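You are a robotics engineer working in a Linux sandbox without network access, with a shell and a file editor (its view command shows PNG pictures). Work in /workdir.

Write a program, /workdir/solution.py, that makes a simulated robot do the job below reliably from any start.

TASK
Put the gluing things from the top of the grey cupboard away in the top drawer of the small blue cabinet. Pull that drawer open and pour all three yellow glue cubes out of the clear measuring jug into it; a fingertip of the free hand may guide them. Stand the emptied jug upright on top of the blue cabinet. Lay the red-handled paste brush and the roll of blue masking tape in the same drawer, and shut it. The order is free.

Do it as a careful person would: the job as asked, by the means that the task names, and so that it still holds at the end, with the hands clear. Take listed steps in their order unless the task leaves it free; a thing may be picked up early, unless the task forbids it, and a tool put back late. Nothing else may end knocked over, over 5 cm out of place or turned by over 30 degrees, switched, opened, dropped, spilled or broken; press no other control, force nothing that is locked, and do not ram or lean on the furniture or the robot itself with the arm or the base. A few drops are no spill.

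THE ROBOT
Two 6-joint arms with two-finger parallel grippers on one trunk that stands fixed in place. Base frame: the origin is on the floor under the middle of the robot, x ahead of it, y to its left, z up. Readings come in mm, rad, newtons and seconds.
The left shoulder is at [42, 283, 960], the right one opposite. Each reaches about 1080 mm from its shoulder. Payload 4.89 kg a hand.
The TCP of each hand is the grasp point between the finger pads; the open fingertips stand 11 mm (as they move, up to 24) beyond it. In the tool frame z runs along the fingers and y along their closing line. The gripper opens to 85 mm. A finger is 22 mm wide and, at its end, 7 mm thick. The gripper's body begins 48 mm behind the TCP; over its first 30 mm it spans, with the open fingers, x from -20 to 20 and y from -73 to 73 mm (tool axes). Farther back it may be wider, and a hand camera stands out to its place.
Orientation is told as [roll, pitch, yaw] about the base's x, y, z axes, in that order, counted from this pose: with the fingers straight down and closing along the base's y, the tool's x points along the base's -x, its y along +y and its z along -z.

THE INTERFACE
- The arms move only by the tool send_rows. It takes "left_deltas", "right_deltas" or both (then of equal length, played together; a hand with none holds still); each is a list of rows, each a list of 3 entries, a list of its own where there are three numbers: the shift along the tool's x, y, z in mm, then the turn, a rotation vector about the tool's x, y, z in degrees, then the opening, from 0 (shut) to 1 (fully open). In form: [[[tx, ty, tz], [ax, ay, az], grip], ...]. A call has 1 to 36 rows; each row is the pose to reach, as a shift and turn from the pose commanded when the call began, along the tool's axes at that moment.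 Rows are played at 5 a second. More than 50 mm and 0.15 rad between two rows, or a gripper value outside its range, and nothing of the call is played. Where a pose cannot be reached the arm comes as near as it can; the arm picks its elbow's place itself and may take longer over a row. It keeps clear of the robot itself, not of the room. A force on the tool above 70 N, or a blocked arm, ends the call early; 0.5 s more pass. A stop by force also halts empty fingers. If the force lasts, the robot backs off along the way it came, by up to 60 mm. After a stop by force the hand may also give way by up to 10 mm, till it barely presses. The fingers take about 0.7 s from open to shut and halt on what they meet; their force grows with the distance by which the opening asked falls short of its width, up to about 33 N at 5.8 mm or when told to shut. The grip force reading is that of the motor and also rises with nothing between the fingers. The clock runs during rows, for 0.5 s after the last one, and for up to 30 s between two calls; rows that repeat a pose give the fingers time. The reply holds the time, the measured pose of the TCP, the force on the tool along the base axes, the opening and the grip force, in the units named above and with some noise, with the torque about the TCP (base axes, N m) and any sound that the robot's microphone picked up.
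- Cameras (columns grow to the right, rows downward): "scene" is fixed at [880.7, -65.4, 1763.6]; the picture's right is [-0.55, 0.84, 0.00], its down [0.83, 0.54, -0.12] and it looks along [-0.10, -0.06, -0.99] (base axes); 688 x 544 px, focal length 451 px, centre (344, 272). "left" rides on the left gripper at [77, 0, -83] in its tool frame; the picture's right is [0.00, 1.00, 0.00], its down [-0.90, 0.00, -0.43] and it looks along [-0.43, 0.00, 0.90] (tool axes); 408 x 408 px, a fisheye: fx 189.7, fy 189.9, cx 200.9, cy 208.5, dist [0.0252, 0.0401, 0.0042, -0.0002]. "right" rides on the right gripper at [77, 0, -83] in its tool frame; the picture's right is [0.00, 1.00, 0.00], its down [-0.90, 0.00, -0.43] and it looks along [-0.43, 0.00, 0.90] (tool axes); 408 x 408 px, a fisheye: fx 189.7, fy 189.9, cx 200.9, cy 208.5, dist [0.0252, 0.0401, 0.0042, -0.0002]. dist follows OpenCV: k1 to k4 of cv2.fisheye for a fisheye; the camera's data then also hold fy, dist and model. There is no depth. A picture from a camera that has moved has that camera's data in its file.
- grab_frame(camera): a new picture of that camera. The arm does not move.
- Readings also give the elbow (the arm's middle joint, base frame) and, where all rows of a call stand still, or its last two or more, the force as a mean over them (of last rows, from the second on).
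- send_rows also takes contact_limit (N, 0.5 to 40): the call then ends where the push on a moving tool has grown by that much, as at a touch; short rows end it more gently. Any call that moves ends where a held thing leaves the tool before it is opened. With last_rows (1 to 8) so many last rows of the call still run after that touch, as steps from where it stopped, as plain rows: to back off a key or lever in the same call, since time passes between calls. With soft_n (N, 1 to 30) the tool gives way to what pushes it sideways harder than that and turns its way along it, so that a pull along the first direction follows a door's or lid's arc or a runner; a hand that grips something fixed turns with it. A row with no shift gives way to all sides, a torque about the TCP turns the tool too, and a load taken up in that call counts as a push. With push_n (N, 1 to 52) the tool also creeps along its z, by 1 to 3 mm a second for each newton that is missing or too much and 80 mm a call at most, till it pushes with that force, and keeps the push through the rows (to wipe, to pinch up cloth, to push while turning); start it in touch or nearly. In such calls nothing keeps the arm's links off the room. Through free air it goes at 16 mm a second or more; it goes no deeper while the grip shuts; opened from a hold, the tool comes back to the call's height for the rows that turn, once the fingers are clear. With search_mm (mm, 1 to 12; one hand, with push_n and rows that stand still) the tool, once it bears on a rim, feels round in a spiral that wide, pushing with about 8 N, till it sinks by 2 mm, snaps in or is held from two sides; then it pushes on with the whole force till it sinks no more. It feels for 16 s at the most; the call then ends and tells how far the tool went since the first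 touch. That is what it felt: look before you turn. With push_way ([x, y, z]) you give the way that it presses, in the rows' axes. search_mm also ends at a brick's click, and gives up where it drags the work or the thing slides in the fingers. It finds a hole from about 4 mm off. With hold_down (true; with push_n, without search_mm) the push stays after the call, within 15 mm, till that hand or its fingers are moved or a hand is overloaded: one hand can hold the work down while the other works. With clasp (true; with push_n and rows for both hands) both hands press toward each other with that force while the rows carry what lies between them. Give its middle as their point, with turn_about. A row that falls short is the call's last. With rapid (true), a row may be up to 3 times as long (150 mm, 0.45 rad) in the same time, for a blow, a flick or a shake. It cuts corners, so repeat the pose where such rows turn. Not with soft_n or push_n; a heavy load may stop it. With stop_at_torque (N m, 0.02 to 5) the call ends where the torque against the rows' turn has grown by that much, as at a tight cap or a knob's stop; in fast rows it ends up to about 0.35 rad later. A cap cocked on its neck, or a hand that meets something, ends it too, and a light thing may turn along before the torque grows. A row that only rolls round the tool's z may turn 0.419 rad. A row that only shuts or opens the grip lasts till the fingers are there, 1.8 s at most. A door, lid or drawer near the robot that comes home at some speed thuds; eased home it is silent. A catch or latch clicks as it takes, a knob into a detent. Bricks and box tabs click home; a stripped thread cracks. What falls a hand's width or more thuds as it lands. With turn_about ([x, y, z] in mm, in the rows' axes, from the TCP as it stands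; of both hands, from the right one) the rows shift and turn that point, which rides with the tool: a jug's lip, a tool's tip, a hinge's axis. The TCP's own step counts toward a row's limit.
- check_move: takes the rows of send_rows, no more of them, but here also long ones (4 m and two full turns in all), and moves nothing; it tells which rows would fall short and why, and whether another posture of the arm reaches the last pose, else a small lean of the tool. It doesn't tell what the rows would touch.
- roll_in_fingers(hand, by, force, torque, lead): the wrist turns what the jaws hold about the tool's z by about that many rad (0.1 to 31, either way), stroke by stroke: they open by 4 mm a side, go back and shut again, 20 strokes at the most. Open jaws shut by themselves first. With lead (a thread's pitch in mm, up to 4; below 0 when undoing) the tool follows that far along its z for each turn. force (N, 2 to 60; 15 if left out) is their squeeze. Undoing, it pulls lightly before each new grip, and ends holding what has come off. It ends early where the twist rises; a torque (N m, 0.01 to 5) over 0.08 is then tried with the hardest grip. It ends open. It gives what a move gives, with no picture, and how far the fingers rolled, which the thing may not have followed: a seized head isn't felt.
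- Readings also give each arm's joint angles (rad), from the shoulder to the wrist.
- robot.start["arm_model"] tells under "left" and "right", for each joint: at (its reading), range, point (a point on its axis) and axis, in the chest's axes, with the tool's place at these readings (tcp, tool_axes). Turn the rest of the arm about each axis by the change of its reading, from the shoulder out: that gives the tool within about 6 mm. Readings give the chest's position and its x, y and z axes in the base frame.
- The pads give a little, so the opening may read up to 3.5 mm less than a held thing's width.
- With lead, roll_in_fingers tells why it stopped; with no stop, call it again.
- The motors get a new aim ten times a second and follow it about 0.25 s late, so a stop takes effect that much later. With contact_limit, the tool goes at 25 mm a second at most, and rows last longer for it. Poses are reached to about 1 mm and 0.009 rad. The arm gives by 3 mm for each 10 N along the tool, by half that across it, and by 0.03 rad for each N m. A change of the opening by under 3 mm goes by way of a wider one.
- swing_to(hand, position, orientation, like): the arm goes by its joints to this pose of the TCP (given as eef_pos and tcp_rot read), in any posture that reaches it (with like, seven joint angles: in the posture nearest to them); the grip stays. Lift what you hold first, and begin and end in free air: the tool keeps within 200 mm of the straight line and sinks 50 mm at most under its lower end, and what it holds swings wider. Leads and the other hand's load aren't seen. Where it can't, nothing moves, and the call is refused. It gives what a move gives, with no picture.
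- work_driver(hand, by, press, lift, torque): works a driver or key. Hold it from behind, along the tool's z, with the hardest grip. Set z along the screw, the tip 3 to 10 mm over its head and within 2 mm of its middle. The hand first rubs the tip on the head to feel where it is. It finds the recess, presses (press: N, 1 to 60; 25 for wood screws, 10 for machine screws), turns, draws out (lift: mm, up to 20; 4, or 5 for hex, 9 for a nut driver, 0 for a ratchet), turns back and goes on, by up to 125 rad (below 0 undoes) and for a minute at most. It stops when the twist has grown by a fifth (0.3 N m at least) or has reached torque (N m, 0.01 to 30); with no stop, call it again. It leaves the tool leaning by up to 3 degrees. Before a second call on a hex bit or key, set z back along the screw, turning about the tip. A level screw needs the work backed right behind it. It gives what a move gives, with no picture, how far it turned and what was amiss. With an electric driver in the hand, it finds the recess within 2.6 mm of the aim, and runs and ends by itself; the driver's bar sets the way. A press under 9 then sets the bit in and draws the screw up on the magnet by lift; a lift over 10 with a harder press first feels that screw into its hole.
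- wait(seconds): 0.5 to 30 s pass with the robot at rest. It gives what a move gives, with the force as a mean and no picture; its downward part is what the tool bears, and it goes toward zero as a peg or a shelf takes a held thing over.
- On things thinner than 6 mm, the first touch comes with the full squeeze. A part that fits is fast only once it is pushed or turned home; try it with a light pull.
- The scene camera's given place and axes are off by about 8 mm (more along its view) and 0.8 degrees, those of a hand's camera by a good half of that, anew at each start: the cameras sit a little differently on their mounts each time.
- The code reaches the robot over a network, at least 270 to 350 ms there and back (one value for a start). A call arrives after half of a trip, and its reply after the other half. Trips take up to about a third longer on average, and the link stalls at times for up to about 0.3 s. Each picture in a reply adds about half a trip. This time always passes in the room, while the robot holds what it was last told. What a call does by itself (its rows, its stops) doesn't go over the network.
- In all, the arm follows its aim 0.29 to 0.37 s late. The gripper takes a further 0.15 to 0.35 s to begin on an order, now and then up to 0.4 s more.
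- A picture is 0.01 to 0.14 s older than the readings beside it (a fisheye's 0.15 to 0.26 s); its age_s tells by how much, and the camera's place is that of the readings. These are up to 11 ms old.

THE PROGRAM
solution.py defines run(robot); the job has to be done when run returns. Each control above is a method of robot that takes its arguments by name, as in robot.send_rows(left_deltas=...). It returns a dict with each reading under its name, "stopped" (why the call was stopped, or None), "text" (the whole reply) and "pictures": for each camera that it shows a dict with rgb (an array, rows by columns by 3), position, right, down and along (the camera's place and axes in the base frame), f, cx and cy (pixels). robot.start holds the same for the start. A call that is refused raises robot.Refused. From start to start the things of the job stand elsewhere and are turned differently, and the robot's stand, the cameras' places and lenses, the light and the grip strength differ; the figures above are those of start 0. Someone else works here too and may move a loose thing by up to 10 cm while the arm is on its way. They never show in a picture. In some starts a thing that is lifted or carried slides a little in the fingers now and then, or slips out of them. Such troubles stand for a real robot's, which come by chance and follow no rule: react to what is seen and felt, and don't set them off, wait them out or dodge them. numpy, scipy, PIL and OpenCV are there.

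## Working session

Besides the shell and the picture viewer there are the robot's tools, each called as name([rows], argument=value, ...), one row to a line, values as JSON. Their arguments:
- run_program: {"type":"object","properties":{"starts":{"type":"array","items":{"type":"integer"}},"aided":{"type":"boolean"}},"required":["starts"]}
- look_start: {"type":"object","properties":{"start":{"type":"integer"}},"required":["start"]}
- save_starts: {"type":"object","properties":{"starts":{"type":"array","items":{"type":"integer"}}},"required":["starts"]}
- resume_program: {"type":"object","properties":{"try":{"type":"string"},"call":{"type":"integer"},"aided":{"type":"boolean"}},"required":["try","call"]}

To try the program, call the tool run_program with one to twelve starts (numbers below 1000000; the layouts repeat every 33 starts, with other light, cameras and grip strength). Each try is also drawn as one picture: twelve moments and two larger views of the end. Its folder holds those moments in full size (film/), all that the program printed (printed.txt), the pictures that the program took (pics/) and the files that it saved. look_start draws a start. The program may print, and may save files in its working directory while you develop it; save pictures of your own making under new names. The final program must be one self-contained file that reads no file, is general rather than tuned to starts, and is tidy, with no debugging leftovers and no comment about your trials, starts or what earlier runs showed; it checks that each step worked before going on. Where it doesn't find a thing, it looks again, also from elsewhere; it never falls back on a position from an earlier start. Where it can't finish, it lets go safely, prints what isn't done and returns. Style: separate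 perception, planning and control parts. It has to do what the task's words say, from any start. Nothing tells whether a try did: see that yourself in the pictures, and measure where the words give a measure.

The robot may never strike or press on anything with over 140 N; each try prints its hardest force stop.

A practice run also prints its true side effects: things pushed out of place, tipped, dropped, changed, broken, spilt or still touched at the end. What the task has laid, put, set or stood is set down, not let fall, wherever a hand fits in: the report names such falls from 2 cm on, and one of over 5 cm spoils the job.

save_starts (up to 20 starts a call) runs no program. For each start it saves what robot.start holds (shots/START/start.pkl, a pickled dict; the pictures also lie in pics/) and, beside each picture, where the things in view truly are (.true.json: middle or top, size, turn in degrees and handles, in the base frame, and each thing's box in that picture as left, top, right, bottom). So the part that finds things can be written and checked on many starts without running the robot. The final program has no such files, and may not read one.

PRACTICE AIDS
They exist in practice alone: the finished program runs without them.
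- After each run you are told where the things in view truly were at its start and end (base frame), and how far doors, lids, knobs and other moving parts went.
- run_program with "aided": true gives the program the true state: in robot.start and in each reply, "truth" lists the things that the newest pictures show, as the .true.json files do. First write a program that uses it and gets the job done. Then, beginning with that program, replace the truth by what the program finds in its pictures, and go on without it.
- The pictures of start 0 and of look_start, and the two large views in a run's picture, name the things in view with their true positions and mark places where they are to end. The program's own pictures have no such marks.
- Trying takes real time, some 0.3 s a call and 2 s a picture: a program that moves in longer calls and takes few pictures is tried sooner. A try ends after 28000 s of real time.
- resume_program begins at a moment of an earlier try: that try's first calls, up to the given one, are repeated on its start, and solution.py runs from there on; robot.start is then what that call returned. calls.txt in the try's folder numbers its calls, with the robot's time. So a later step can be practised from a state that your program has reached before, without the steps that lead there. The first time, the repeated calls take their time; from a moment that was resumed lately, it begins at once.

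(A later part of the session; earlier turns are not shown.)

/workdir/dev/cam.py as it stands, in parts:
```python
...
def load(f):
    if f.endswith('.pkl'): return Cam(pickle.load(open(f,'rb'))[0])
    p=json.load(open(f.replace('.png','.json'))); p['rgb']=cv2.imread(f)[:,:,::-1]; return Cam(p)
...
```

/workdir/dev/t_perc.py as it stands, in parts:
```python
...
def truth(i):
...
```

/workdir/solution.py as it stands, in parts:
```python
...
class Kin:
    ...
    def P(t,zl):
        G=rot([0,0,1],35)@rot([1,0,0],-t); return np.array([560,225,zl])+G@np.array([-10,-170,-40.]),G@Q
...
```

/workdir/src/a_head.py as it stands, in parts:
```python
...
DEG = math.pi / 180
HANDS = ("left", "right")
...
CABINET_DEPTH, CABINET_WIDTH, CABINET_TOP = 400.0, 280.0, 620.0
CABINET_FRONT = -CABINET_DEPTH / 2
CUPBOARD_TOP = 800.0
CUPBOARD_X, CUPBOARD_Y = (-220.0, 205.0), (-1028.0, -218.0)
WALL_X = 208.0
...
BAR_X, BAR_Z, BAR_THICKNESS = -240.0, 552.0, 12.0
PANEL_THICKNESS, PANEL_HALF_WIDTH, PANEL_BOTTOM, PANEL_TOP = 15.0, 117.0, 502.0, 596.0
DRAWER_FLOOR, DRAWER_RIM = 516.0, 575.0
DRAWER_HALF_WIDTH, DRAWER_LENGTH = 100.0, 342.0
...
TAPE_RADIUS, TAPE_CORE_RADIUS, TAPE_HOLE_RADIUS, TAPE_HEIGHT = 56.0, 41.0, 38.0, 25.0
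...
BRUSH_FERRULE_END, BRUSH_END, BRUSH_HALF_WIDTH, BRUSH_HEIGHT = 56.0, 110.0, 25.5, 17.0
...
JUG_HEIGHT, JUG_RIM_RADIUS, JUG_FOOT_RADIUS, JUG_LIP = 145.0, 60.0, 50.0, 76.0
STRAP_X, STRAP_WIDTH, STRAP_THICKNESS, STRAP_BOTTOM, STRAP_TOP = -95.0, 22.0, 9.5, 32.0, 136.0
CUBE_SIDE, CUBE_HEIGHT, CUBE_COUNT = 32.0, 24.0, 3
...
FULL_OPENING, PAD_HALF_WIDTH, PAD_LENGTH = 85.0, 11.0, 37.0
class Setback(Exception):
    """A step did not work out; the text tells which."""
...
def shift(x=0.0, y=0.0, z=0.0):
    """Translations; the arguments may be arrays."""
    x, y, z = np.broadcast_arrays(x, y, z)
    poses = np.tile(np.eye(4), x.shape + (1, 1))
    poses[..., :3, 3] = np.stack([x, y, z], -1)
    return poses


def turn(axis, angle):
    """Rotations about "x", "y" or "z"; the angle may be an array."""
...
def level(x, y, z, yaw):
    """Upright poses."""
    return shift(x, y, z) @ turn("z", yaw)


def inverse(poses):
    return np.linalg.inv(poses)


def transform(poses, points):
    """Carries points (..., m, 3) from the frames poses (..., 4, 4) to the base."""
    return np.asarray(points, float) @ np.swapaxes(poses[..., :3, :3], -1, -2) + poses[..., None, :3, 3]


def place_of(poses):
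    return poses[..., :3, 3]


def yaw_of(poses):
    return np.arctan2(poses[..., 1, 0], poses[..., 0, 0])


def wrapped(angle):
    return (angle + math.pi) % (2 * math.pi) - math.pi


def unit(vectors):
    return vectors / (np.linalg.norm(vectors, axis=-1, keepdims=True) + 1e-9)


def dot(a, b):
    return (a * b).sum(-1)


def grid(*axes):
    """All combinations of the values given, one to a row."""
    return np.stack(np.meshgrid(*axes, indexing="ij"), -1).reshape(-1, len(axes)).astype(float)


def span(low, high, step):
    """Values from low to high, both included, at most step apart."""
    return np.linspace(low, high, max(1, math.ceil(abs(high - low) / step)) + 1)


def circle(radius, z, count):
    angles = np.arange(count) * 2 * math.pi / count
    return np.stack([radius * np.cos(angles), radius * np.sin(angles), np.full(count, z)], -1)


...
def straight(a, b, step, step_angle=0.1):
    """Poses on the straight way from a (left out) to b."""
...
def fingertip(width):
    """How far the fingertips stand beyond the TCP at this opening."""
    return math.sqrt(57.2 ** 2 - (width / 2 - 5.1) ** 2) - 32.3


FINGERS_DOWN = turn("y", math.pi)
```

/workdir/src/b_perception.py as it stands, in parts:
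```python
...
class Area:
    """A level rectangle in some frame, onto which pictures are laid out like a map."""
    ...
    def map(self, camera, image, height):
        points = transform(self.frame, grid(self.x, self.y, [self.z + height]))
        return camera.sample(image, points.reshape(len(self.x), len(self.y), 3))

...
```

```bash
cd /workdir; cat > src/c_planning.py <<'E'

# ======================================================================
# Planning
# ======================================================================

STANDOFF = 110.0        # from where a grasp is approached
LIFT = 45.0             # how high a thing is carried over its support
HOVER = 18.0            # where the feeling descent onto a support begins
TRANSIT_MARGIN = 22.0
CLOSE_MARGIN = 1.5
WRISTS = (1, -1)        # the two postures of a wrist: the sign of its middle joint
CAMERA_IN_TOOL = (77.0, 0.0, -83.0)
JOINT_WEIGHTS = np.array([1.0, 1.0, 0.7, 0.4, 0.4, 0.2])


class Arm:
    """Kinematics of one arm. The left one is worked out as the mirror image of the right."""
    JOINTS = [0, 1, 3, 4, 5, 6]

    def __init__(self, hand, model, chest):
        self.hand = hand
        self.mirror = np.array([1.0, 1.0 if hand == "right" else -1.0, 1.0])
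        points, axes = np.array(model["point"])[self.JOINTS], np.array(model["axis"])[self.JOINTS]
        self.base = points[0] + chest
        self.limits = np.array(model["range"])[self.JOINTS].T
        self.upper, self.fore = (np.linalg.norm(np.cross(points[k + 1] - points[k], axes[1])) for k in (1, 2))
        self.shoulder_offset, self.elbow_offset, _, self.wrist_offset = np.abs((points[1:5] - points[0]) @ axes[1])
        self.wrist_length = abs((points[5] - points[4]) @ axes[4])
        self.tool_length = abs((np.array(model["tcp"]) - points[4]) @ axes[5])

    @staticmethod
    def _plane(azimuth):
        cos, sin = np.cos(azimuth), np.sin(azimuth)
        return np.stack([cos, sin, 0 * cos], -1), np.stack([-sin, cos, 0 * cos], -1), np.array([0.0, 0.0, 1.0])

    def _chain(self, joints):
        """Elbow and wrist in the arm's plane, the plane's normal, and the wrist's axes (base frame)."""
        ahead, side, up = self._plane(joints[..., 0])
        shoulder, elbow, bend, swivel, roll = (joints[..., k, None] for k in range(1, 6))
        elbow_at = self.upper * (np.sin(shoulder) * ahead + np.cos(shoulder) * up)
        wrist_at = elbow_at + self.fore * (np.sin(shoulder + elbow) * ahead + np.cos(shoulder + elbow) * up)
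        pitch = shoulder + elbow - bend
        stem = np.cos(pitch) * ahead - np.sin(pitch) * up
        z = np.cos(swivel) * side - np.sin(swivel) * (np.sin(pitch) * ahead + np.cos(pitch) * up)
        x = -np.cos(roll) * stem - np.sin(roll) * np.cross(z, stem)
        return [vector * self.mirror for vector in (elbow_at, wrist_at, side, stem, x, z)]

    def poses(self, joints):
        _, wrist, side, stem, x, z = self._chain(joints)
        poses = np.tile(np.eye(4), joints.shape[:-1] + (1, 1))
        tcp = self.base + wrist + self.wrist_offset * side + self.wrist_length * stem + self.tool_length * z
        poses[..., :3, :] = np.stack([x, np.cross(z, x), z, tcp], -1)
        return poses

    def solve(self, poses, wrist):
        """Joint angles, elbow up, for these tool poses; and how strained each is (inf: out of reach)."""
        x, z = poses[..., :3, 0] * self.mirror, poses[..., :3, 2] * self.mirror
        centre = (place_of(poses) - self.base) * self.mirror - self.tool_length * z
        radius = np.maximum(np.hypot(centre[..., 0], centre[..., 1]), self.wrist_offset)
        azimuth = np.arctan2(centre[..., 1], centre[..., 0]) - np.arcsin(self.wrist_offset / radius)
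        ahead, side, up = self._plane(azimuth)
        swivel = wrist * np.arccos(np.clip(dot(z, side), -1, 1))
        pitch = np.arctan2(-wrist * dot(z, ahead), -wrist * z[..., 2])
        stem = np.cos(pitch)[..., None] * ahead - np.sin(pitch)[..., None] * up
        out, high = dot(centre - self.wrist_length * stem, ahead), (centre - self.wrist_length * stem)[..., 2]
        elbow = np.arccos(np.clip((out ** 2 + high ** 2 - self.upper ** 2 - self.fore ** 2)
                                  / (2 * self.upper * self.fore), -1, 1))
        shoulder = np.arctan2(out, high) - np.arctan2(self.fore * np.sin(elbow), self.upper + self.fore * np.cos(elbow))
        middle = self.limits[:, 3].mean()
        bend = middle + wrapped(shoulder + elbow - pitch - middle)
        roll = np.arctan2(-dot(x, np.cross(z, stem)), -dot(x, stem))
        joints = np.stack([azimuth, shoulder, elbow, bend, swivel, roll], -1)
        slack = np.minimum.reduce([(elbow - 0.2) / 0.45, (np.abs(np.sin(swivel)) - 0.3) / 0.35,
                                   (self.room(joints) - 0.05) / 0.3, (radius - 260) / 120])
        return joints, np.where(slack > 0, np.clip(1 - slack, 0, 1), np.inf)

    def room(self, joints):
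        """The least angle left to a joint's limit."""
        return np.minimum(joints - self.limits[0], self.limits[1] - joints).min(-1)

    def spheres(self, joints):
        """Rows of (x, y, z, radius) round the upper arm, the forearm and the wrist."""
        elbow, wrist, side, stem, _, z = (vector[..., None, :] for vector in self._chain(joints))

        def row(a, b, count, radius):
            centres = self.base + a + np.linspace(0, 1, count)[:, None] * (b - a)
            return np.concatenate([centres, np.full(centres.shape[:-1] + (1,), radius)], -1)

        shoulder, inner, outer = self.shoulder_offset * side, self.elbow_offset * side, self.wrist_offset * side
        hub = wrist + outer + self.wrist_length * stem
        upper = [row(0 * side - (0, 0, 90), 0 * side, 2, 75), row(shoulder, elbow + shoulder, 6, 66)]
        fore = [row(elbow + inner, wrist + inner, 7, 62)]
        hand_side = [row(wrist + 0.5 * outer, wrist + outer - 20 * stem, 2, 52),
                     row(hub - 50 * stem, hub - 20 * z, 2, 52), row(hub + 30 * z, hub + 80 * z, 2, 50)]
        return [np.concatenate(part, -2) for part in (upper, fore, hand_side)]

    @property
    def parked(self):
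        """Joint angles with the arm drawn in and turned aside."""
        return np.array([-1.0, -0.3, 1.9, 1.6, math.pi / 2, -1.0])


def balls(centres, radius):
    centres = np.asarray(centres, float).reshape(-1, 3)
    return np.column_stack([centres, np.full(len(centres), radius)])


def moved_balls(poses, spheres):
    centres = transform(poses, spheres[:, :3])
    return np.concatenate([centres, np.broadcast_to(spheres[:, 3:], centres.shape[:-1] + (1,))], -1)


def hand_spheres(width):
    """Spheres round the gripper and its camera, in the tool frame."""
    tip, half = fingertip(width), width / 2
    parts = [balls(grid([0], [-18, 18], [-68]), 26), balls(grid([0], [0], [-105, -135]), 46),
             balls((85, 0, -95), 31), balls((55, 0, -120), 22)]
    for side in (-1, 1):
        knuckle, elbow = np.array([0, side * (half + 17), tip - 50]), np.array([0, side * (46 + half / 5), tip - 92])
        parts += [balls(grid([-7.5, 7.5], [side * (half + 3.5)], [tip - 3.5, tip - 16]), 3.5),
                  balls((0, side * (half + 9), tip - 32), 11), balls(knuckle, 16),
                  balls((knuckle + elbow) / 2, 18), balls(elbow, 21)]
    return np.concatenate(parts)


HAND_HULL = np.concatenate([balls((0, 0, -5), 52), balls((0, 0, -70), 76), balls((80, 0, -100), 36)])


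@dataclass
class Shape:
    """A loose thing as spheres (for carrying), as a rough hull, and as boxes (as an obstacle)."""
    spheres: np.ndarray
    hull: np.ndarray
    boxes: list


SHAPES = {
    "jug": Shape(
        np.concatenate([balls(circle(41, 10, 12), 10), balls(circle(51, 135, 16), 10), balls((69, 0, 138), 7),
                        balls(circle(33, 32, 8), 20), balls(circle(39, 112, 8), 20), balls((0, 0, 56), 54),
                        balls((0, 0, 86), 57), balls(grid([STRAP_X], [0], [42, 70, 130]), 12)]),
        balls((0, 0, 75), 96),
        [((-60, -60, 0), (JUG_LIP, 60, JUG_HEIGHT)), ((-101, -12, 0), (-60, 12, JUG_HEIGHT))]),
    "tape": Shape(
        balls(circle(45.5, 11, 20), 11), balls((0, 0, 12), 58),
        [((-x, -y, 0), (x, y, TAPE_HEIGHT)) for x, y in ((56, 22), (43, 43), (22, 56))]),
    "brush": Shape(
        np.concatenate([balls([(x, side * max(0.0, np.interp(x, (-60, -35, 10), (7, 3, 17.5))), 8)
                               for x in span(-102, 102, 15) for side in (-1, 1)], 8)]),
        balls(grid([-70, 0, 70], [0], [8]), 48),
        [((-110, -15, 0), (-10, 15, BRUSH_HEIGHT)), ((-10, -26, 0), (BRUSH_END, 26, BRUSH_HEIGHT))]),
}

TRUNK_BOXES = [((-105, -565, 740), (185, 565, 800)), ((-75, -75, 0), (75, 75, 800)),
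               ((-100, -35, 800), (-30, 35, 2000))]


@dataclass
class Layout:
    """What is known of the room."""
    cabinet: np.ndarray
    opening: float = 0.0
    things: dict = field(default_factory=dict)
    cubes: list = field(default_factory=list)
    clutter: list = field(default_factory=list)

    @property
    def cupboard_top(self):
        return Area(self.cabinet, CUPBOARD_X, CUPBOARD_Y, CUPBOARD_TOP)

    @property
    def cabinet_top(self):
        return Area(self.cabinet, (CABINET_FRONT, -CABINET_FRONT), (-CABINET_WIDTH / 2, CABINET_WIDTH / 2), CABINET_TOP)

    @property
    def drawer_floor(self):
        front = CABINET_FRONT - self.opening + PANEL_THICKNESS
        return Area(self.cabinet, (front, front + DRAWER_LENGTH), (-DRAWER_HALF_WIDTH, DRAWER_HALF_WIDTH), DRAWER_FLOOR)

    def furniture(self):
        """Boxes (frame, low corner, high corner) of all that is fixed."""
        half, (back, left), (front, right) = CABINET_WIDTH / 2, *np.array([CUPBOARD_X, CUPBOARD_Y]).T[::-1]
        middle = (left + right) / 2
        boxes = [((CABINET_FRONT, -half, 0), (-CABINET_FRONT, half, CABINET_TOP)),
                 ((BAR_X - 8, -65, 0), (CABINET_FRONT, 65, PANEL_BOTTOM - 35)),
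                 ((front, right, 0), (back, left, CUPBOARD_TOP)),
                 ((front - 45, middle - 65, 450), (front, middle + 65, CUPBOARD_TOP - 20)),
                 ((front, right - 400, 0), (back, right, CUPBOARD_TOP)),
                 ((WALL_X, -3000, 0), (WALL_X + 500, 3000, 3000))] + self.clutter
        return [(self.cabinet, *box) for box in boxes] + [(np.eye(4), *box) for box in TRUNK_BOXES]

    def drawer(self):
        front, half = CABINET_FRONT - self.opening, DRAWER_HALF_WIDTH
        boxes = [((front, -PANEL_HALF_WIDTH, PANEL_BOTTOM), (front + PANEL_THICKNESS, PANEL_HALF_WIDTH, PANEL_TOP)),
                 ((BAR_X - self.opening - 6, -62, BAR_Z - 6), (front, 62, BAR_Z + 6)),
                 ((front, -half, PANEL_BOTTOM - 30), (CABINET_FRONT, half, DRAWER_FLOOR)),
                 ((front, half, PANEL_BOTTOM), (CABINET_FRONT, half + 8, DRAWER_RIM)),
                 ((front, -half - 8, PANEL_BOTTOM), (CABINET_FRONT, -half, DRAWER_RIM))]
        return [(self.cabinet, *box) for box in boxes]

    def loose(self, without=()):
        boxes = [(pose, *box) for name, pose in self.things.items() if name not in without
                 for box in SHAPES[name].boxes]
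        return boxes + [(pose, (-19, -19, 0), (19, 19, CUBE_SIDE)) for pose in self.cubes]

    def obstacles(self, without=()):
        return self.furniture() + self.drawer() + self.loose(without)


def box_clearance(spheres, boxes):
    """The least gap between spheres (n, m, 4) and boxes, for each of the n."""
    spheres = spheres.astype(np.float32)
    least, last = np.full(spheres.shape[:-1], 1e4, np.float32), None
    for frame, low, high in boxes:
        if frame is not last:
            offsets = (spheres[..., :3] - place_of(frame).astype(np.float32)).reshape(-1, 3)
            local, last = (frame[:3, :3].T.astype(np.float32) @ offsets.T).reshape(3, *least.shape), frame
        x, y, z = (np.maximum(float(a) - values, values - float(b)) for values, a, b in zip(local, low, high))
        outside = np.sqrt(np.maximum(x, 0) ** 2 + np.maximum(y, 0) ** 2 + np.maximum(z, 0) ** 2)
        least = np.minimum(least, outside + np.minimum(np.maximum(np.maximum(x, y), z), 0))
    return (least - spheres[..., 3]).min(-1)


def sphere_clearance(a, b):
    distances = np.linalg.norm(a[..., :, None, :3] - b[..., None, :, :3], axis=-1)
    return (distances - a[..., :, None, 3] - b[..., None, :, 3]).min((-1, -2))


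class Space:
    """Where one arm may go, with its fingers at some opening and maybe a thing in them."""

    def __init__(self, arm, boxes, other_arm, width, name=None, hold=None):
        self.arm, self.boxes, self.other_arm = arm, boxes, other_arm
        self.body, self.hull = hand_spheres(width), HAND_HULL
        if name:
            self.body = np.concatenate([self.body, moved_balls(inverse(hold), SHAPES[name].spheres)])
            self.hull = np.concatenate([self.hull, moved_balls(inverse(hold), SHAPES[name].hull)])

    def clearance(self, joints):
        poses = self.arm.poses(joints)
        upper, fore, wrist = self.arm.spheres(joints)
        hull = moved_balls(poses, self.hull)
        outer = np.concatenate([wrist, hull], -2)
        room = box_clearance(np.concatenate([fore, wrist, moved_balls(poses, self.body)], -2), self.boxes)
        return np.minimum.reduce([room, sphere_clearance(upper, outer), sphere_clearance(fore, hull) + 25,
                                  sphere_clearance(np.concatenate([upper, fore, outer], -2), self.other_arm) - 20])

    def strain(self, poses, wrist, margin=CLOSE_MARGIN):
        """Strain at each pose; inf where it is out of reach or in collision."""
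        joints, strain = self.arm.solve(poses, wrist)
        reached = np.flatnonzero(np.isfinite(strain))
        for part in np.array_split(reached, 1 + len(reached) // 400) if len(reached) else ():
            strain[part[self.clearance(joints[part]) < margin]] = np.inf
        return strain

    def follows(self, poses, wrist, margin=CLOSE_MARGIN):
        """Whether the tool can run through these poses in one sweep."""
        joints, strain = self.arm.solve(poses, wrist)
        return bool(np.isfinite(strain).all() and np.abs(np.diff(joints, axis=0)).max(initial=0) < 0.6
                    and (self.clearance(joints) >= margin).all())

    def route(self, start, goal):
        """Joint angles, close together, that lead from start to goal through free air; or None."""
        nodes = np.concatenate([[start, goal], self._stopovers(start, goal)])
        room = self.clearance(nodes)
        keep = (room > TRANSIT_MARGIN) & (self.arm.room(nodes) > 0.1) & (nodes[:, 2] > 0.4)
        keep[:2] = True
        nodes, room = nodes[keep], np.minimum(room[keep] - 1, TRANSIT_MARGIN)
        costs = np.linalg.norm((nodes[:, None] - nodes) * JOINT_WEIGHTS, axis=-1) + 0.1
        passed = set()
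        for _ in range(300):
            total, before = dijkstra(costs, indices=0, return_predecessors=True)
            if not np.isfinite(total[1]):
                return None
            chain = [1]
            while chain[0] != 0:
                chain.insert(0, before[chain[0]])
            legs = {(a, b): joint_line(nodes[a], nodes[b]) for a, b in zip(chain, chain[1:])}
            for (a, b), leg in legs.items():
                travelled = np.linspace(0, 2.0 * len(leg), len(leg))
                needed = np.minimum(np.minimum(room[a] + travelled, room[b] + travelled[::-1]), TRANSIT_MARGIN)
                if (a, b) not in passed and (self.clearance(leg) < needed).any():
                    costs[a, b] = costs[b, a] = np.inf
                    break
                passed.add((a, b))
            else:
                return np.concatenate([[start], *legs.values()])
        return None

    @staticmethod
    def _stopovers(start, goal):
        """Postures between two others, with the hand raised or drawn in."""
        mix, shoulder, elbow = grid([0, 0.5, 1], [0, -0.2, -0.45, -0.8], [0, -0.3, 0.3]).T
        nodes = start + mix[:, None] * (goal - start)
        nodes[:, 1:4] += np.column_stack([shoulder, elbow, shoulder + elbow])
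        generator = np.random.default_rng(0)
        scattered = start + generator.random((60, 6)) * (goal - start) + generator.normal(0, 0.3, (60, 6))
        scattered[:, 1:3] = generator.uniform((-0.3, 1.2), (0.5, 2.1), (60, 2))
        return np.concatenate([nodes, scattered])

    def carry(self, start, goal, wrist):
        """Poses that bring a held thing from start to goal, turning it about the vertical only; or None."""
        short = yaw_of(goal @ inverse(start))
        top = max(start[2, 3], goal[2, 3])
        inward = unit(np.append((self.arm.base - place_of(start + goal) / 2)[:2], 0))
        for rise, drawn_in, yaw in itertools.product((0, 50, 120), (0, 120, -120, 240),
                                                     (short, short - math.copysign(2 * math.pi, short))):
            a, b = (np.array([*place_of(pose)[:2], top + rise]) for pose in (start, goal))
            corners = np.array([a, (a + b) / 2 + drawn_in * inward, b])
            length = np.linalg.norm(np.diff(corners, axis=0), axis=1).sum()
            parts = np.linspace(0, 1, 2 + int(max(length / 28, abs(yaw) / 0.09)))
            across = turn("z", parts * yaw) @ start
            across[:, :3, 3] = np.column_stack([np.interp(parts, (0, 0.5, 1), axis) for axis in corners.T])
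            up, down = straight(start, across[0], 22), straight(across[-1], goal, 22)
            if (self.follows(across, wrist, min(TRANSIT_MARGIN, 0.6 * LIFT))
                    and self.follows(np.concatenate([up, across, down]), wrist)):
                return np.concatenate([up, across[1:], down])
        return None


def joint_line(a, b):
    """Joint angles from a (left out) to b, in steps that suit one row each."""
    change = np.abs(b - a)
    count = max(1, math.ceil(change @ (1.0, 1.0, 0.7, 0.3, 0.3, 0.1) / 0.05), math.ceil(change.sum() / 0.2))
    return a + np.arange(1, count + 1)[:, None] / count * (b - a)


@dataclass
class Grasps:
    """Ways to hold a thing: tool poses in its frame, with their costs."""
    holds: np.ndarray
    costs: np.ndarray
    approach_width: float
    width: float
    release_width: float


def pinches(anchors, width, leans, skews):
    """Pinches from above at anchor poses (closing along y), the fingertips just off the support."""
    index, flip, lean, skew = grid(range(len(anchors)), (0, math.pi), np.array(leans) * DEG, np.array(skews) * DEG).T
    anchors = anchors[index.astype(int)]
    attitude = turn("z", flip) @ turn("y", lean) @ turn("x", skew) @ FINGERS_DOWN
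    corners = grid([-PAD_HALF_WIDTH, PAD_HALF_WIDTH], [-width / 2 - 7, width / 2 + 7], [fingertip(width)])
    tcp_height = 3.0 - transform(attitude, corners)[..., 2].min(-1)
    back = (tcp_height - anchors[:, 2, 3]) / -attitude[:, 2, 2]
    return anchors @ attitude @ shift(0, 0, -back), np.abs(lean) / (30 * DEG) + np.abs(skew) / (12 * DEG)


def grasps_for(name):
    leans = (0, 12, -12, 24, -24, 35, -35, 45, -45, 52, -52)
    if name == "tape":
        wall = turn("z", np.arange(0, 360, 18) * DEG) @ shift(0, (TAPE_RADIUS + TAPE_HOLE_RADIUS) / 2, 13)
        return Grasps(*pinches(wall, 18, leans, (0, 10, -10)), approach_width=48, width=18, release_width=32)
    if name == "brush":
        ferrule = shift(np.array([34.0]), 0, 10)
        return Grasps(*pinches(ferrule, 50, leans, (0, 5, -5)), approach_width=78, width=50, release_width=62)
    side, pitch, roll = grid((1, -1), np.array([3, 12, 22]) * DEG, (0, math.pi)).T
    holds = (shift(STRAP_X, 0, 104) @ turn("y", -2 * DEG) @ turn("z", side * math.pi / 2)
             @ turn("y", pitch - math.pi / 2) @ FINGERS_DOWN @ turn("z", roll) @ shift(0, 0, -10))
    return Grasps(holds, pitch / (30 * DEG), approach_width=28, width=STRAP_THICKNESS, release_width=28)


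@dataclass
class Transfer:
    """How one hand takes a thing, maybe pours it out, and sets it down."""
    hand: str
    wrist: int
    hold: np.ndarray
    goal: np.ndarray
    cost: float
    pour: np.ndarray = None


@dataclass
class Stroke:
    """How one hand slides the drawer: its poses on the bar, and the opening reached."""
    hand: str
    wrist: int
    poses: np.ndarray
    opening: float


POUR_TILTS = np.array([0, 30, 60, 80, 95, 108, 150]) * DEG
POUR_LIP_HEIGHTS = DRAWER_FLOOR + np.array([284, 259, 199, 139, 79, 40, 40])


def pouring_poses(spots, tilts):
    """Poses of the jug at these tilts; a spot lies under its lip and points the way it pours."""
    heights = np.interp(tilts, POUR_TILTS, POUR_LIP_HEIGHTS) - DRAWER_FLOOR
    return spots @ shift(0, 0, heights) @ turn("y", tilts) @ shift(-JUG_LIP, 0, -JUG_HEIGHT)


def pouring_tilts(final):
    return np.concatenate([span(0, 90 * DEG, 4.5 * DEG)[:-1], span(90 * DEG, final, 1.5 * DEG)])


class Planner:
    """Chooses hands, grasps, goals and paths for the layout and the arms' present postures."""

    def __init__(self, arms, layout, joints):
        self.arms, self.layout, self.joints = arms, layout, joints

    def space(self, hand, width, boxes=None, name=None, hold=None, other_parked=False):
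        other = self.arms[HANDS[1 - HANDS.index(hand)]]
        joints = other.parked if other_parked else self.joints(other.hand)
        spheres = np.concatenate([*other.spheres(joints), moved_balls(other.poses(joints), HAND_HULL)])
        boxes = self.layout.obstacles([name]) if boxes is None else boxes
        return Space(self.arms[hand], boxes, spheres, width, name, hold)

    def _travel(self, hand, poses, wrist):
        return np.abs(self.arms[hand].solve(poses, wrist)[0] - self.joints(hand)) @ JOINT_WEIGHTS

    def view(self, target, eye, hands=HANDS, level_with=None):
        """Hand and joint angles for a picture of target from about eye, fingers out of its way."""
        options = []
        for hand in hands:
            nearer, roll = grid((0, 50, 110, 180, 260, 350), np.arange(0, 360, 20) * DEG).T
            eyes = eye + nearer[:, None] * unit(np.append((self.arms[hand].base - eye)[:2], 0))
            sight = unit(target - eyes)
            poses = (shift(*eyes.T) @ turn("z", np.arctan2(sight[:, 1], sight[:, 0]))
                     @ turn("y", np.arccos(sight[:, 2])) @ turn("z", roll) @ turn("y", 6 * DEG)
                     @ shift(*-np.array(CAMERA_IN_TOOL)))
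            askew = 0 if level_with is None else 4 * (1 - np.abs(poses[:, :3, 1] @ level_with))
            space = self.space(hand, FULL_OPENING, other_parked=True)
            for wrist in WRISTS:
                costs = (space.strain(poses, wrist, TRANSIT_MARGIN) + nearer / 80 + askew
                         + 0.3 * self._travel(hand, poses, wrist))
                best = np.argmin(costs)
                options.append((costs[best], hand, self.arms[hand].solve(poses[best], wrist)[0]))
        cost, hand, joints = min(options, key=lambda option: option[0])
        if not np.isfinite(cost):
            raise Setback("no place to look from")
        return hand, joints

    def bar_poses(self, openings, steepest, skew, flip):
        """Tool poses on the drawer's bar; the hand stands up as the drawer comes out."""
        pitch = np.interp(openings, (30, 240), (55 * DEG, steepest))
        return (self.layout.cabinet @ shift(BAR_X - openings, 0, BAR_Z) @ turn("y", pitch - math.pi / 2)
                @ turn("x", skew) @ turn("z", flip) @ FINGERS_DOWN @ shift(0, 0, -12))

    def stroke(self, targets):
        """The best way to slide the drawer to the first of these openings that can be reached."""
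        boxes = self.layout.furniture() + [box for box in self.layout.loose() if box[0][2, 3] > DRAWER_RIM]
        for target in targets:
            options = []
            for hand, wrist, steepest, skew, flip in itertools.product(
                    HANDS, WRISTS, (55, 68, 80, 90), (0, 15, -15, 30, -30), (90, -90)):
                poses = self.bar_poses(span(self.layout.opening, target, 12), steepest * DEG, skew * DEG, flip * DEG)
                strain = self.arms[hand].solve(poses, wrist)[1].max()
                cost = (strain + (steepest - 55) ** 2 / 600 + abs(skew) / 30
                        + 0.1 * self._travel(hand, poses[0], wrist))
                options.append((cost, Stroke(hand, wrist, poses, target)))
            for cost, stroke in sorted(options, key=lambda option: option[0]):
                if not np.isfinite(cost):
                    break
                first, last = stroke.poses[[0, -1]]
                whole = np.concatenate([first @ shift(0, 0, span(-STANDOFF, 0, 25)), stroke.poses,
                                        last @ shift(0, 0, span(0, -STANDOFF, 25))])
                if self.space(stroke.hand, 30, boxes, other_parked=True).follows(whole, stroke.wrist, 4):
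                    return stroke
        raise Setback("the drawer's handle cannot be reached")

    def _picks(self, hand, name, grasps):
        """The grasps by which this hand can take the thing, cheapest first, as (cost, wrist, hold)."""
        space = self.space(hand, grasps.approach_width, self.layout.obstacles([name]), other_parked=True)
        picks, options = self.layout.things[name] @ grasps.holds, []
        for wrist in WRISTS:
            strain = space.strain(picks, wrist)
            for poses, margin in ((picks @ shift(0, 0, -STANDOFF), 15), (picks @ shift(0, 0, -30), CLOSE_MARGIN),
                                  (shift(0, 0, LIFT) @ picks, CLOSE_MARGIN)):
                usable = np.isfinite(strain)
                strain[usable] = np.maximum(strain[usable], space.strain(poses[usable], wrist, margin))
            costs = grasps.costs + 2 * strain + 0.05 * self._travel(hand, picks, wrist)
            options += [(costs[k], wrist, grasps.holds[k]) for k in np.flatnonzero(np.isfinite(costs))]
        options.sort(key=lambda option: option[0])
        return (option for option in options
                if space.follows(self.layout.things[name] @ option[2] @ shift(0, 0, span(-STANDOFF, 0, 22)), option[1]))

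    def placement(self, hand, wrist, name, hold, start, goals, other_parked=False):
        """The cheapest goal to which the thing can be carried from start, as (cost, goal, path); or None."""
        grasps, (poses, costs) = grasps_for(name), goals
        tools = poses @ hold
        costs = costs + 2 * self.arms[hand].solve(tools, wrist)[1] + 0.1 * np.abs(yaw_of(tools @ inverse(start)))
        order = np.argsort(costs)[:np.isfinite(costs).sum()]
        boxes = self.layout.obstacles([name])
        order = order[box_clearance(moved_balls(tools[order], hand_spheres(grasps.release_width)), boxes)
                      >= CLOSE_MARGIN][:120]
        empty = self.space(hand, grasps.release_width, boxes, other_parked=other_parked)
        loaded = self.space(hand, grasps.width, boxes, name, hold, other_parked)
        for k in order[np.isfinite(empty.strain(tools[order], wrist))][:6]:
            if empty.follows(leaving_poses(name, tools[k]), wrist):
                path = loaded.carry(start, shift(0, 0, HOVER) @ tools[k], wrist)
                if path is not None:
                    return costs[k], poses[k], path
        return None

    def pouring(self, hand, wrist, hold, start, final_tilt, other_parked=False):
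        """The best spot to pour at, as (cost, spot, path from start to the upright pose there); or None."""
        spots, costs = self._pouring_spots()
        space = self.space(hand, STRAP_THICKNESS, None, "jug", hold, other_parked)
        key_poses = pouring_poses(spots[:, None], np.array([0, 80 * DEG, 108 * DEG, final_tilt])) @ hold
        costs = costs + 2 * self.arms[hand].solve(key_poses, wrist)[1].max(-1)
        order = np.argsort(costs)[:np.isfinite(costs).sum()]
        for column in (3, 2, 0):
            order = order[np.isfinite(space.strain(key_poses[order, column], wrist, 10))]
        for k in order[:8]:
            poses = pouring_poses(spots[k], pouring_tilts(final_tilt)) @ hold
            if space.follows(poses, wrist, 8):
                path = space.carry(start, poses[0], wrist)
                if path is not None:
                    return costs[k], spots[k], path
        return None

    def _pouring_spots(self):
        """Spots with room for the cubes to run out, best those that gather them at one end."""
        floor = self.layout.drawer_floor
        low, high = np.array([floor.xs[0], floor.ys[0]]), np.array([CABINET_FRONT, floor.ys[1]])
        x, y, yaw = grid(span(low[0] + 55, high[0] - 55, 20), span(low[1] + 55, high[1] - 55, 22),
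                         np.arange(0, 360, 15) * DEG).T
        lips, ways = np.column_stack([x, y]), np.column_stack([np.cos(yaw), np.sin(yaw)]) + 1e-9
        run = np.maximum((low - lips) / ways, (high - lips) / ways).min(-1)
        rests = np.clip(lips + 100 * ways, low + 20, high - 20)
        costs = np.maximum(125 - run, 0) / 25 + 1.5 - np.abs(rests[:, 0] - (low[0] + high[0]) / 2) / 90
        costs += 0.4 - np.abs(rests[:, 1]) / 200
        return (self.layout.cabinet @ level(x, y, DRAWER_FLOOR, yaw))[run > 95], costs[run > 95]

    def transfer(self, name, goals, hands=HANDS, final_tilt=None):
        """The best way to bring a thing to one of the goals, pouring on the way if a tilt is given; or None."""
        grasps, best = grasps_for(name), None
        if not len(goals[0]):
            return None
        for hand in hands:
            for cost, wrist, hold in itertools.islice(self._picks(hand, name, grasps), 250):
                if best and cost + goals[1].min() > best.cost - 0.3:
                    break
                start, spot = shift(0, 0, LIFT) @ self.layout.things[name] @ hold, None
                if final_tilt:
                    pouring = self.pouring(hand, wrist, hold, start, final_tilt, True)
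                    if pouring is None:
                        continue
                    cost, spot, start = cost + pouring[0], pouring[1], pouring[2][-1]
                placement = self.placement(hand, wrist, name, hold, start, goals, True)
                if placement and (best is None or cost + placement[0] < best.cost):
                    best = Transfer(hand, wrist, hold, placement[1], cost + placement[0], spot)
        return best

    def _goals(self, name, area, margin, step, yaws, boxes):
        """Poses of a thing on an area, and the room round it at each, the area itself left aside."""
        x, y, yaw = grid(span(area.xs[0] + margin, area.xs[1] - margin, step),
                         span(area.ys[0] + margin, area.ys[1] - margin, step), np.array(yaws) * DEG).T
        poses = area.frame @ level(x, y, area.z, yaw)
        standing = [box for box in boxes if box[0][2, 3] + box[2][2] > area.z + 1]
        return poses, box_clearance(moved_balls(poses, SHAPES[name].spheres), standing)

    def cabinet_goals(self):
        """Where the jug may stand on the cabinet: best in the middle."""
        area = self.layout.cabinet_top
        poses, room = self._goals("jug", area, 76, 25, range(0, 360, 12), self.layout.obstacles(["jug"]))
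        costs = np.linalg.norm(place_of(inverse(area.frame) @ poses)[:, :2], axis=1) / 90
        return poses[room > 15], costs[room > 15]

    def drawer_goals(self, name, on_top=False):
        """Where a thing may lie in the drawer: on its floor or, if so asked, on what lies there."""
        area = self.layout.drawer_floor
        area.xs, area.z = (area.xs[0], CABINET_FRONT), area.z + (CUBE_SIDE + 1) * on_top
        boxes = self.layout.obstacles([name])
        tapes, tape_room = self._goals("tape", area, TAPE_RADIUS + 6, 9, [0], self.layout.obstacles(["tape", name]))
        if name == "tape":
            poses = (tapes[tape_room > 3, None] @ turn("z", np.arange(0, 360, 18) * DEG)).reshape(-1, 4, 4)
            return poses, np.repeat(np.maximum(14 - tape_room[tape_room > 3], 0) / 10, 20)
        yaws = [side + yaw for side in (0, 180) for yaw in range(-42, 43, 6)]
        poses, room = self._goals(name, area, 55, 9, yaws, boxes)
        poses, costs = poses[room > 4], np.maximum(14 - room[room > 4], 0) / 10
        if (tape_room > 5).any() and len(poses):
            rolls = transform(inverse(poses), place_of(tapes[tape_room > 5]))
            left = box_clearance(balls(rolls, TAPE_RADIUS)[:, None], [(np.eye(4), *box) for box in SHAPES[name].boxes])
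            costs += np.clip(14 - left.reshape(len(poses), -1).max(-1), 0, 20) / 8
        return poses, costs

    def relay_goals(self, name, hand):
        """Free places on the cupboard where that hand can easily take the thing over."""
        area = self.layout.cupboard_top
        area.ys = (area.ys[1] - 420, area.ys[1])
        poses, room = self._goals(name, area, 78, 30, range(0, 360, 15), self.layout.obstacles([name]))
        toward = place_of(poses) - self.arms[hand].base
        costs = np.hypot(toward[:, 0], toward[:, 1]) / 40
        along = np.abs(dot(unit(toward * (1, 1, 0)), poses[:, :3, 0]))
        costs += {"jug": 4 * along, "brush": 4 * (1 - along), "tape": 0}[name]
        ends = transform(poses, SHAPES[name].spheres[:, :3] * (name == "brush"))
        local = transform(inverse(area.frame), ends.reshape(-1, 3)).reshape(ends.shape)
        inside = (local[..., 0].min(-1) > area.xs[0] + 20) & (local[..., 1].max(-1) < area.ys[1] - 20)
        usable = inside & (room > 28)
        return poses[usable], costs[usable] - costs[usable].min(initial=1e9)


def leaving_poses(name, tool):
    """The way of the opened hand off a thing that it has set down."""
    if name == "jug":
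        return tool @ shift(0, 0, span(0, -STANDOFF, 16))
    return shift(0, 0, span(0, STANDOFF + 20, 18)) @ tool

E
cat > dev/t_plan.py <<'E'
import sys,glob,pickle,json,time; sys.path.insert(0,'dev')
from t_perc import *
exec(open('src/c_planning.py').read())
def desc(p,L):
    if p is None: return 'None'
    g=inverse(L.cabinet)@p.goal; z=(p.goal@p.hold)[2,2]
    s=f"{p.hand[0]}{p.wrist:+d} c{p.cost:.1f} lean{math.degrees(math.acos(-z)):.0f} at({g[0,3]:.0f},{g[1,3]:.0f},{yaw_of(g)/DEG:.0f})"
    if p.pour is not None: g=inverse(L.cabinet)@p.pour; s+=f" pour({g[0,3]:.0f},{g[1,3]:.0f},{yaw_of(g)/DEG:.0f})"
    return s
for i in map(int,sys.argv[1:]):
    d=pickle.load(open(f'shots/{i}/start.pkl','rb')); T=truth(i); t0=time.time()
    arms={h:Arm(h,d['arm_model'][h],np.array(d['chest position'])) for h in HANDS}
    L=Layout(T['cab'],things={k:T[k] for k in('jug','tape','brush')}); P=Planner(arms,L,lambda h:arms[h].parked)
    s=P.stroke((300,280,260,240)); L.opening=s.opening
    o=f"{i} drw {s.hand[0]}{s.wrist:+d} {s.opening} a{math.degrees(math.asin(-s.poses[-1][2,2])):.0f} {time.time()-t0:.0f}s"
    for name in('jug','brush','tape'):
        t0=time.time()
        G=lambda: P.cabinet_goals() if name=='jug' else P.drawer_goals(name)
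        ft=135*DEG if name=='jug' else None
        p=P.transfer(name,G(),final_tilt=ft); o+=f" | {name} "+desc(p,L)
        if p is None or p.cost>5:
            keep=L.things[name]
            r=P.transfer(name,P.relay_goals(name,'left'),['right']); o+=' relay '+desc(r,L)
            if r:
                L.things[name]=r.goal; p2=P.transfer(name,G(),final_tilt=ft); o+=' then '+desc(p2,L); p=p2 or p
        if p:
            L.things[name]=p.goal
            if p.pour is not None:
                rng=np.random.default_rng(i); f=L.drawer_floor
                for k in range(3):
                    c=(inverse(L.cabinet)@p.pour@shift(rng.uniform(60,140),(k-1)*36))[:2,3]
                    L.cubes.append(L.cabinet@shift(np.clip(c[0],f.xs[0]+18,f.xs[1]),np.clip(c[1],-82,82),DRAWER_FLOOR))
        o+=f" {time.time()-t0:.0f}s"
    print(o,flush=True)
E
(timeout 560 python3 dev/t_plan.py 0 15 9 24 26 13 > dev/o1.txt 2>&1 &  timeout 560 python3 dev/t_plan.py 16 28 8 30 31 5 > dev/o2.txt 2>&1; wait); cat dev/o1.txt dev/o2.txt
```

```text
0 drw r+1 300 a80 1s | jug r-1 c1.3 lean78 at(-25,-21,96) pour(-372,27,150) 1s | brush r+1 c0.2 lean0 at(-351,9,-144) 1s | tape r+1 c1.8 lean24 at(-262,-38,162) 0s
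15 drw l+1 300 a68 0s | jug l+1 c3.2 lean68 at(0,0,48) pour(-391,9,15) 1s | brush None relay r+1 c2.8 lean35 at(-142,-443,-60) then l+1 c3.8 lean35 at(-325,-9,138) 2s | tape None relay r+1 c2.0 lean52 at(-142,-296,45) then l+1 c1.7 lean12 at(-423,-38,-18) 2s
9 drw r-1 300 a55 0s | jug None relay None 0s | brush None relay None 65s | tape r+1 c0.1 lean0 at(-334,-13,108) 2s
24 drw r-1 240 a90 5s | jug None relay r+1 c3.3 lean68 at(-142,-296,60) then None 2s | brush r+1 c2.4 lean0 at(-317,36,-24) 0s | tape r+1 c1.2 lean0 at(-363,-38,72) 1s
26 drw l+1 300 a45 0s | jug r-1 c1.1 lean87 at(-0,-0,84) pour(-274,-27,90) 0s | brush r+1 c2.9 lean24 at(-334,-45,12) 1s | tape l+1 c1.1 lean12 at(-414,30,-144) 0s
13 drw r-1 300 a68 0s | jug r-1 c0.6 lean87 at(0,0,72) pour(-391,9,135) 0s | brush r+1 c0.7 lean12 at(-325,36,-162) 1s | tape r+1 c2.2 lean35 at(-262,-30,18) 0s
16 drw l-1 300 a68 0s | jug l-1 c1.6 lean87 at(0,0,72) pour(-294,-27,75) 2s | brush r+1 c1.5 lean24 at(-360,-36,18) 2s | tape r+1 c1.9 lean24 at(-414,38,54) 0s
28 drw l-1 300 a68 0s | jug None relay r-1 c0.9 lean87 at(-142,-296,75) then l-1 c1.1 lean87 at(0,0,72) pour(-294,-27,75) 3s | brush r+1 c1.4 lean12 at(-325,-18,-150) 1s | tape r+1 c2.5 lean35 at(-414,38,-108) 0s
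8 drw l-1 300 a68 0s | jug r-1 c1.7 lean87 at(-99,-21,84) pour(-391,9,135) 1s | brush r+1 c0.2 lean0 at(-369,9,-144) 1s | tape None relay None 176s
30 drw r+1 300 a75 0s | jug l+1 c2.9 lean68 at(0,0,60) pour(-313,45,15) 2s | brush r+1 c0.8 lean12 at(-360,-36,18) 1s | tape r+1 c1.2 lean0 at(-423,30,126) 0s
31 drw r-1 300 a55 0s | jug None relay None 0s | brush r+1 c0.9 lean24 at(-334,36,-168) 2s | tape None relay None 201s
5 drw l-1 280 a90 2s | jug r-1 c3.7 lean87 at(0,21,84) pour(-274,-27,90) 1s | brush r+1 c0.1 lean0 at(-324,-27,24) 0s | tape r+1 c1.1 lean0 at(-394,30,18) 0s
```

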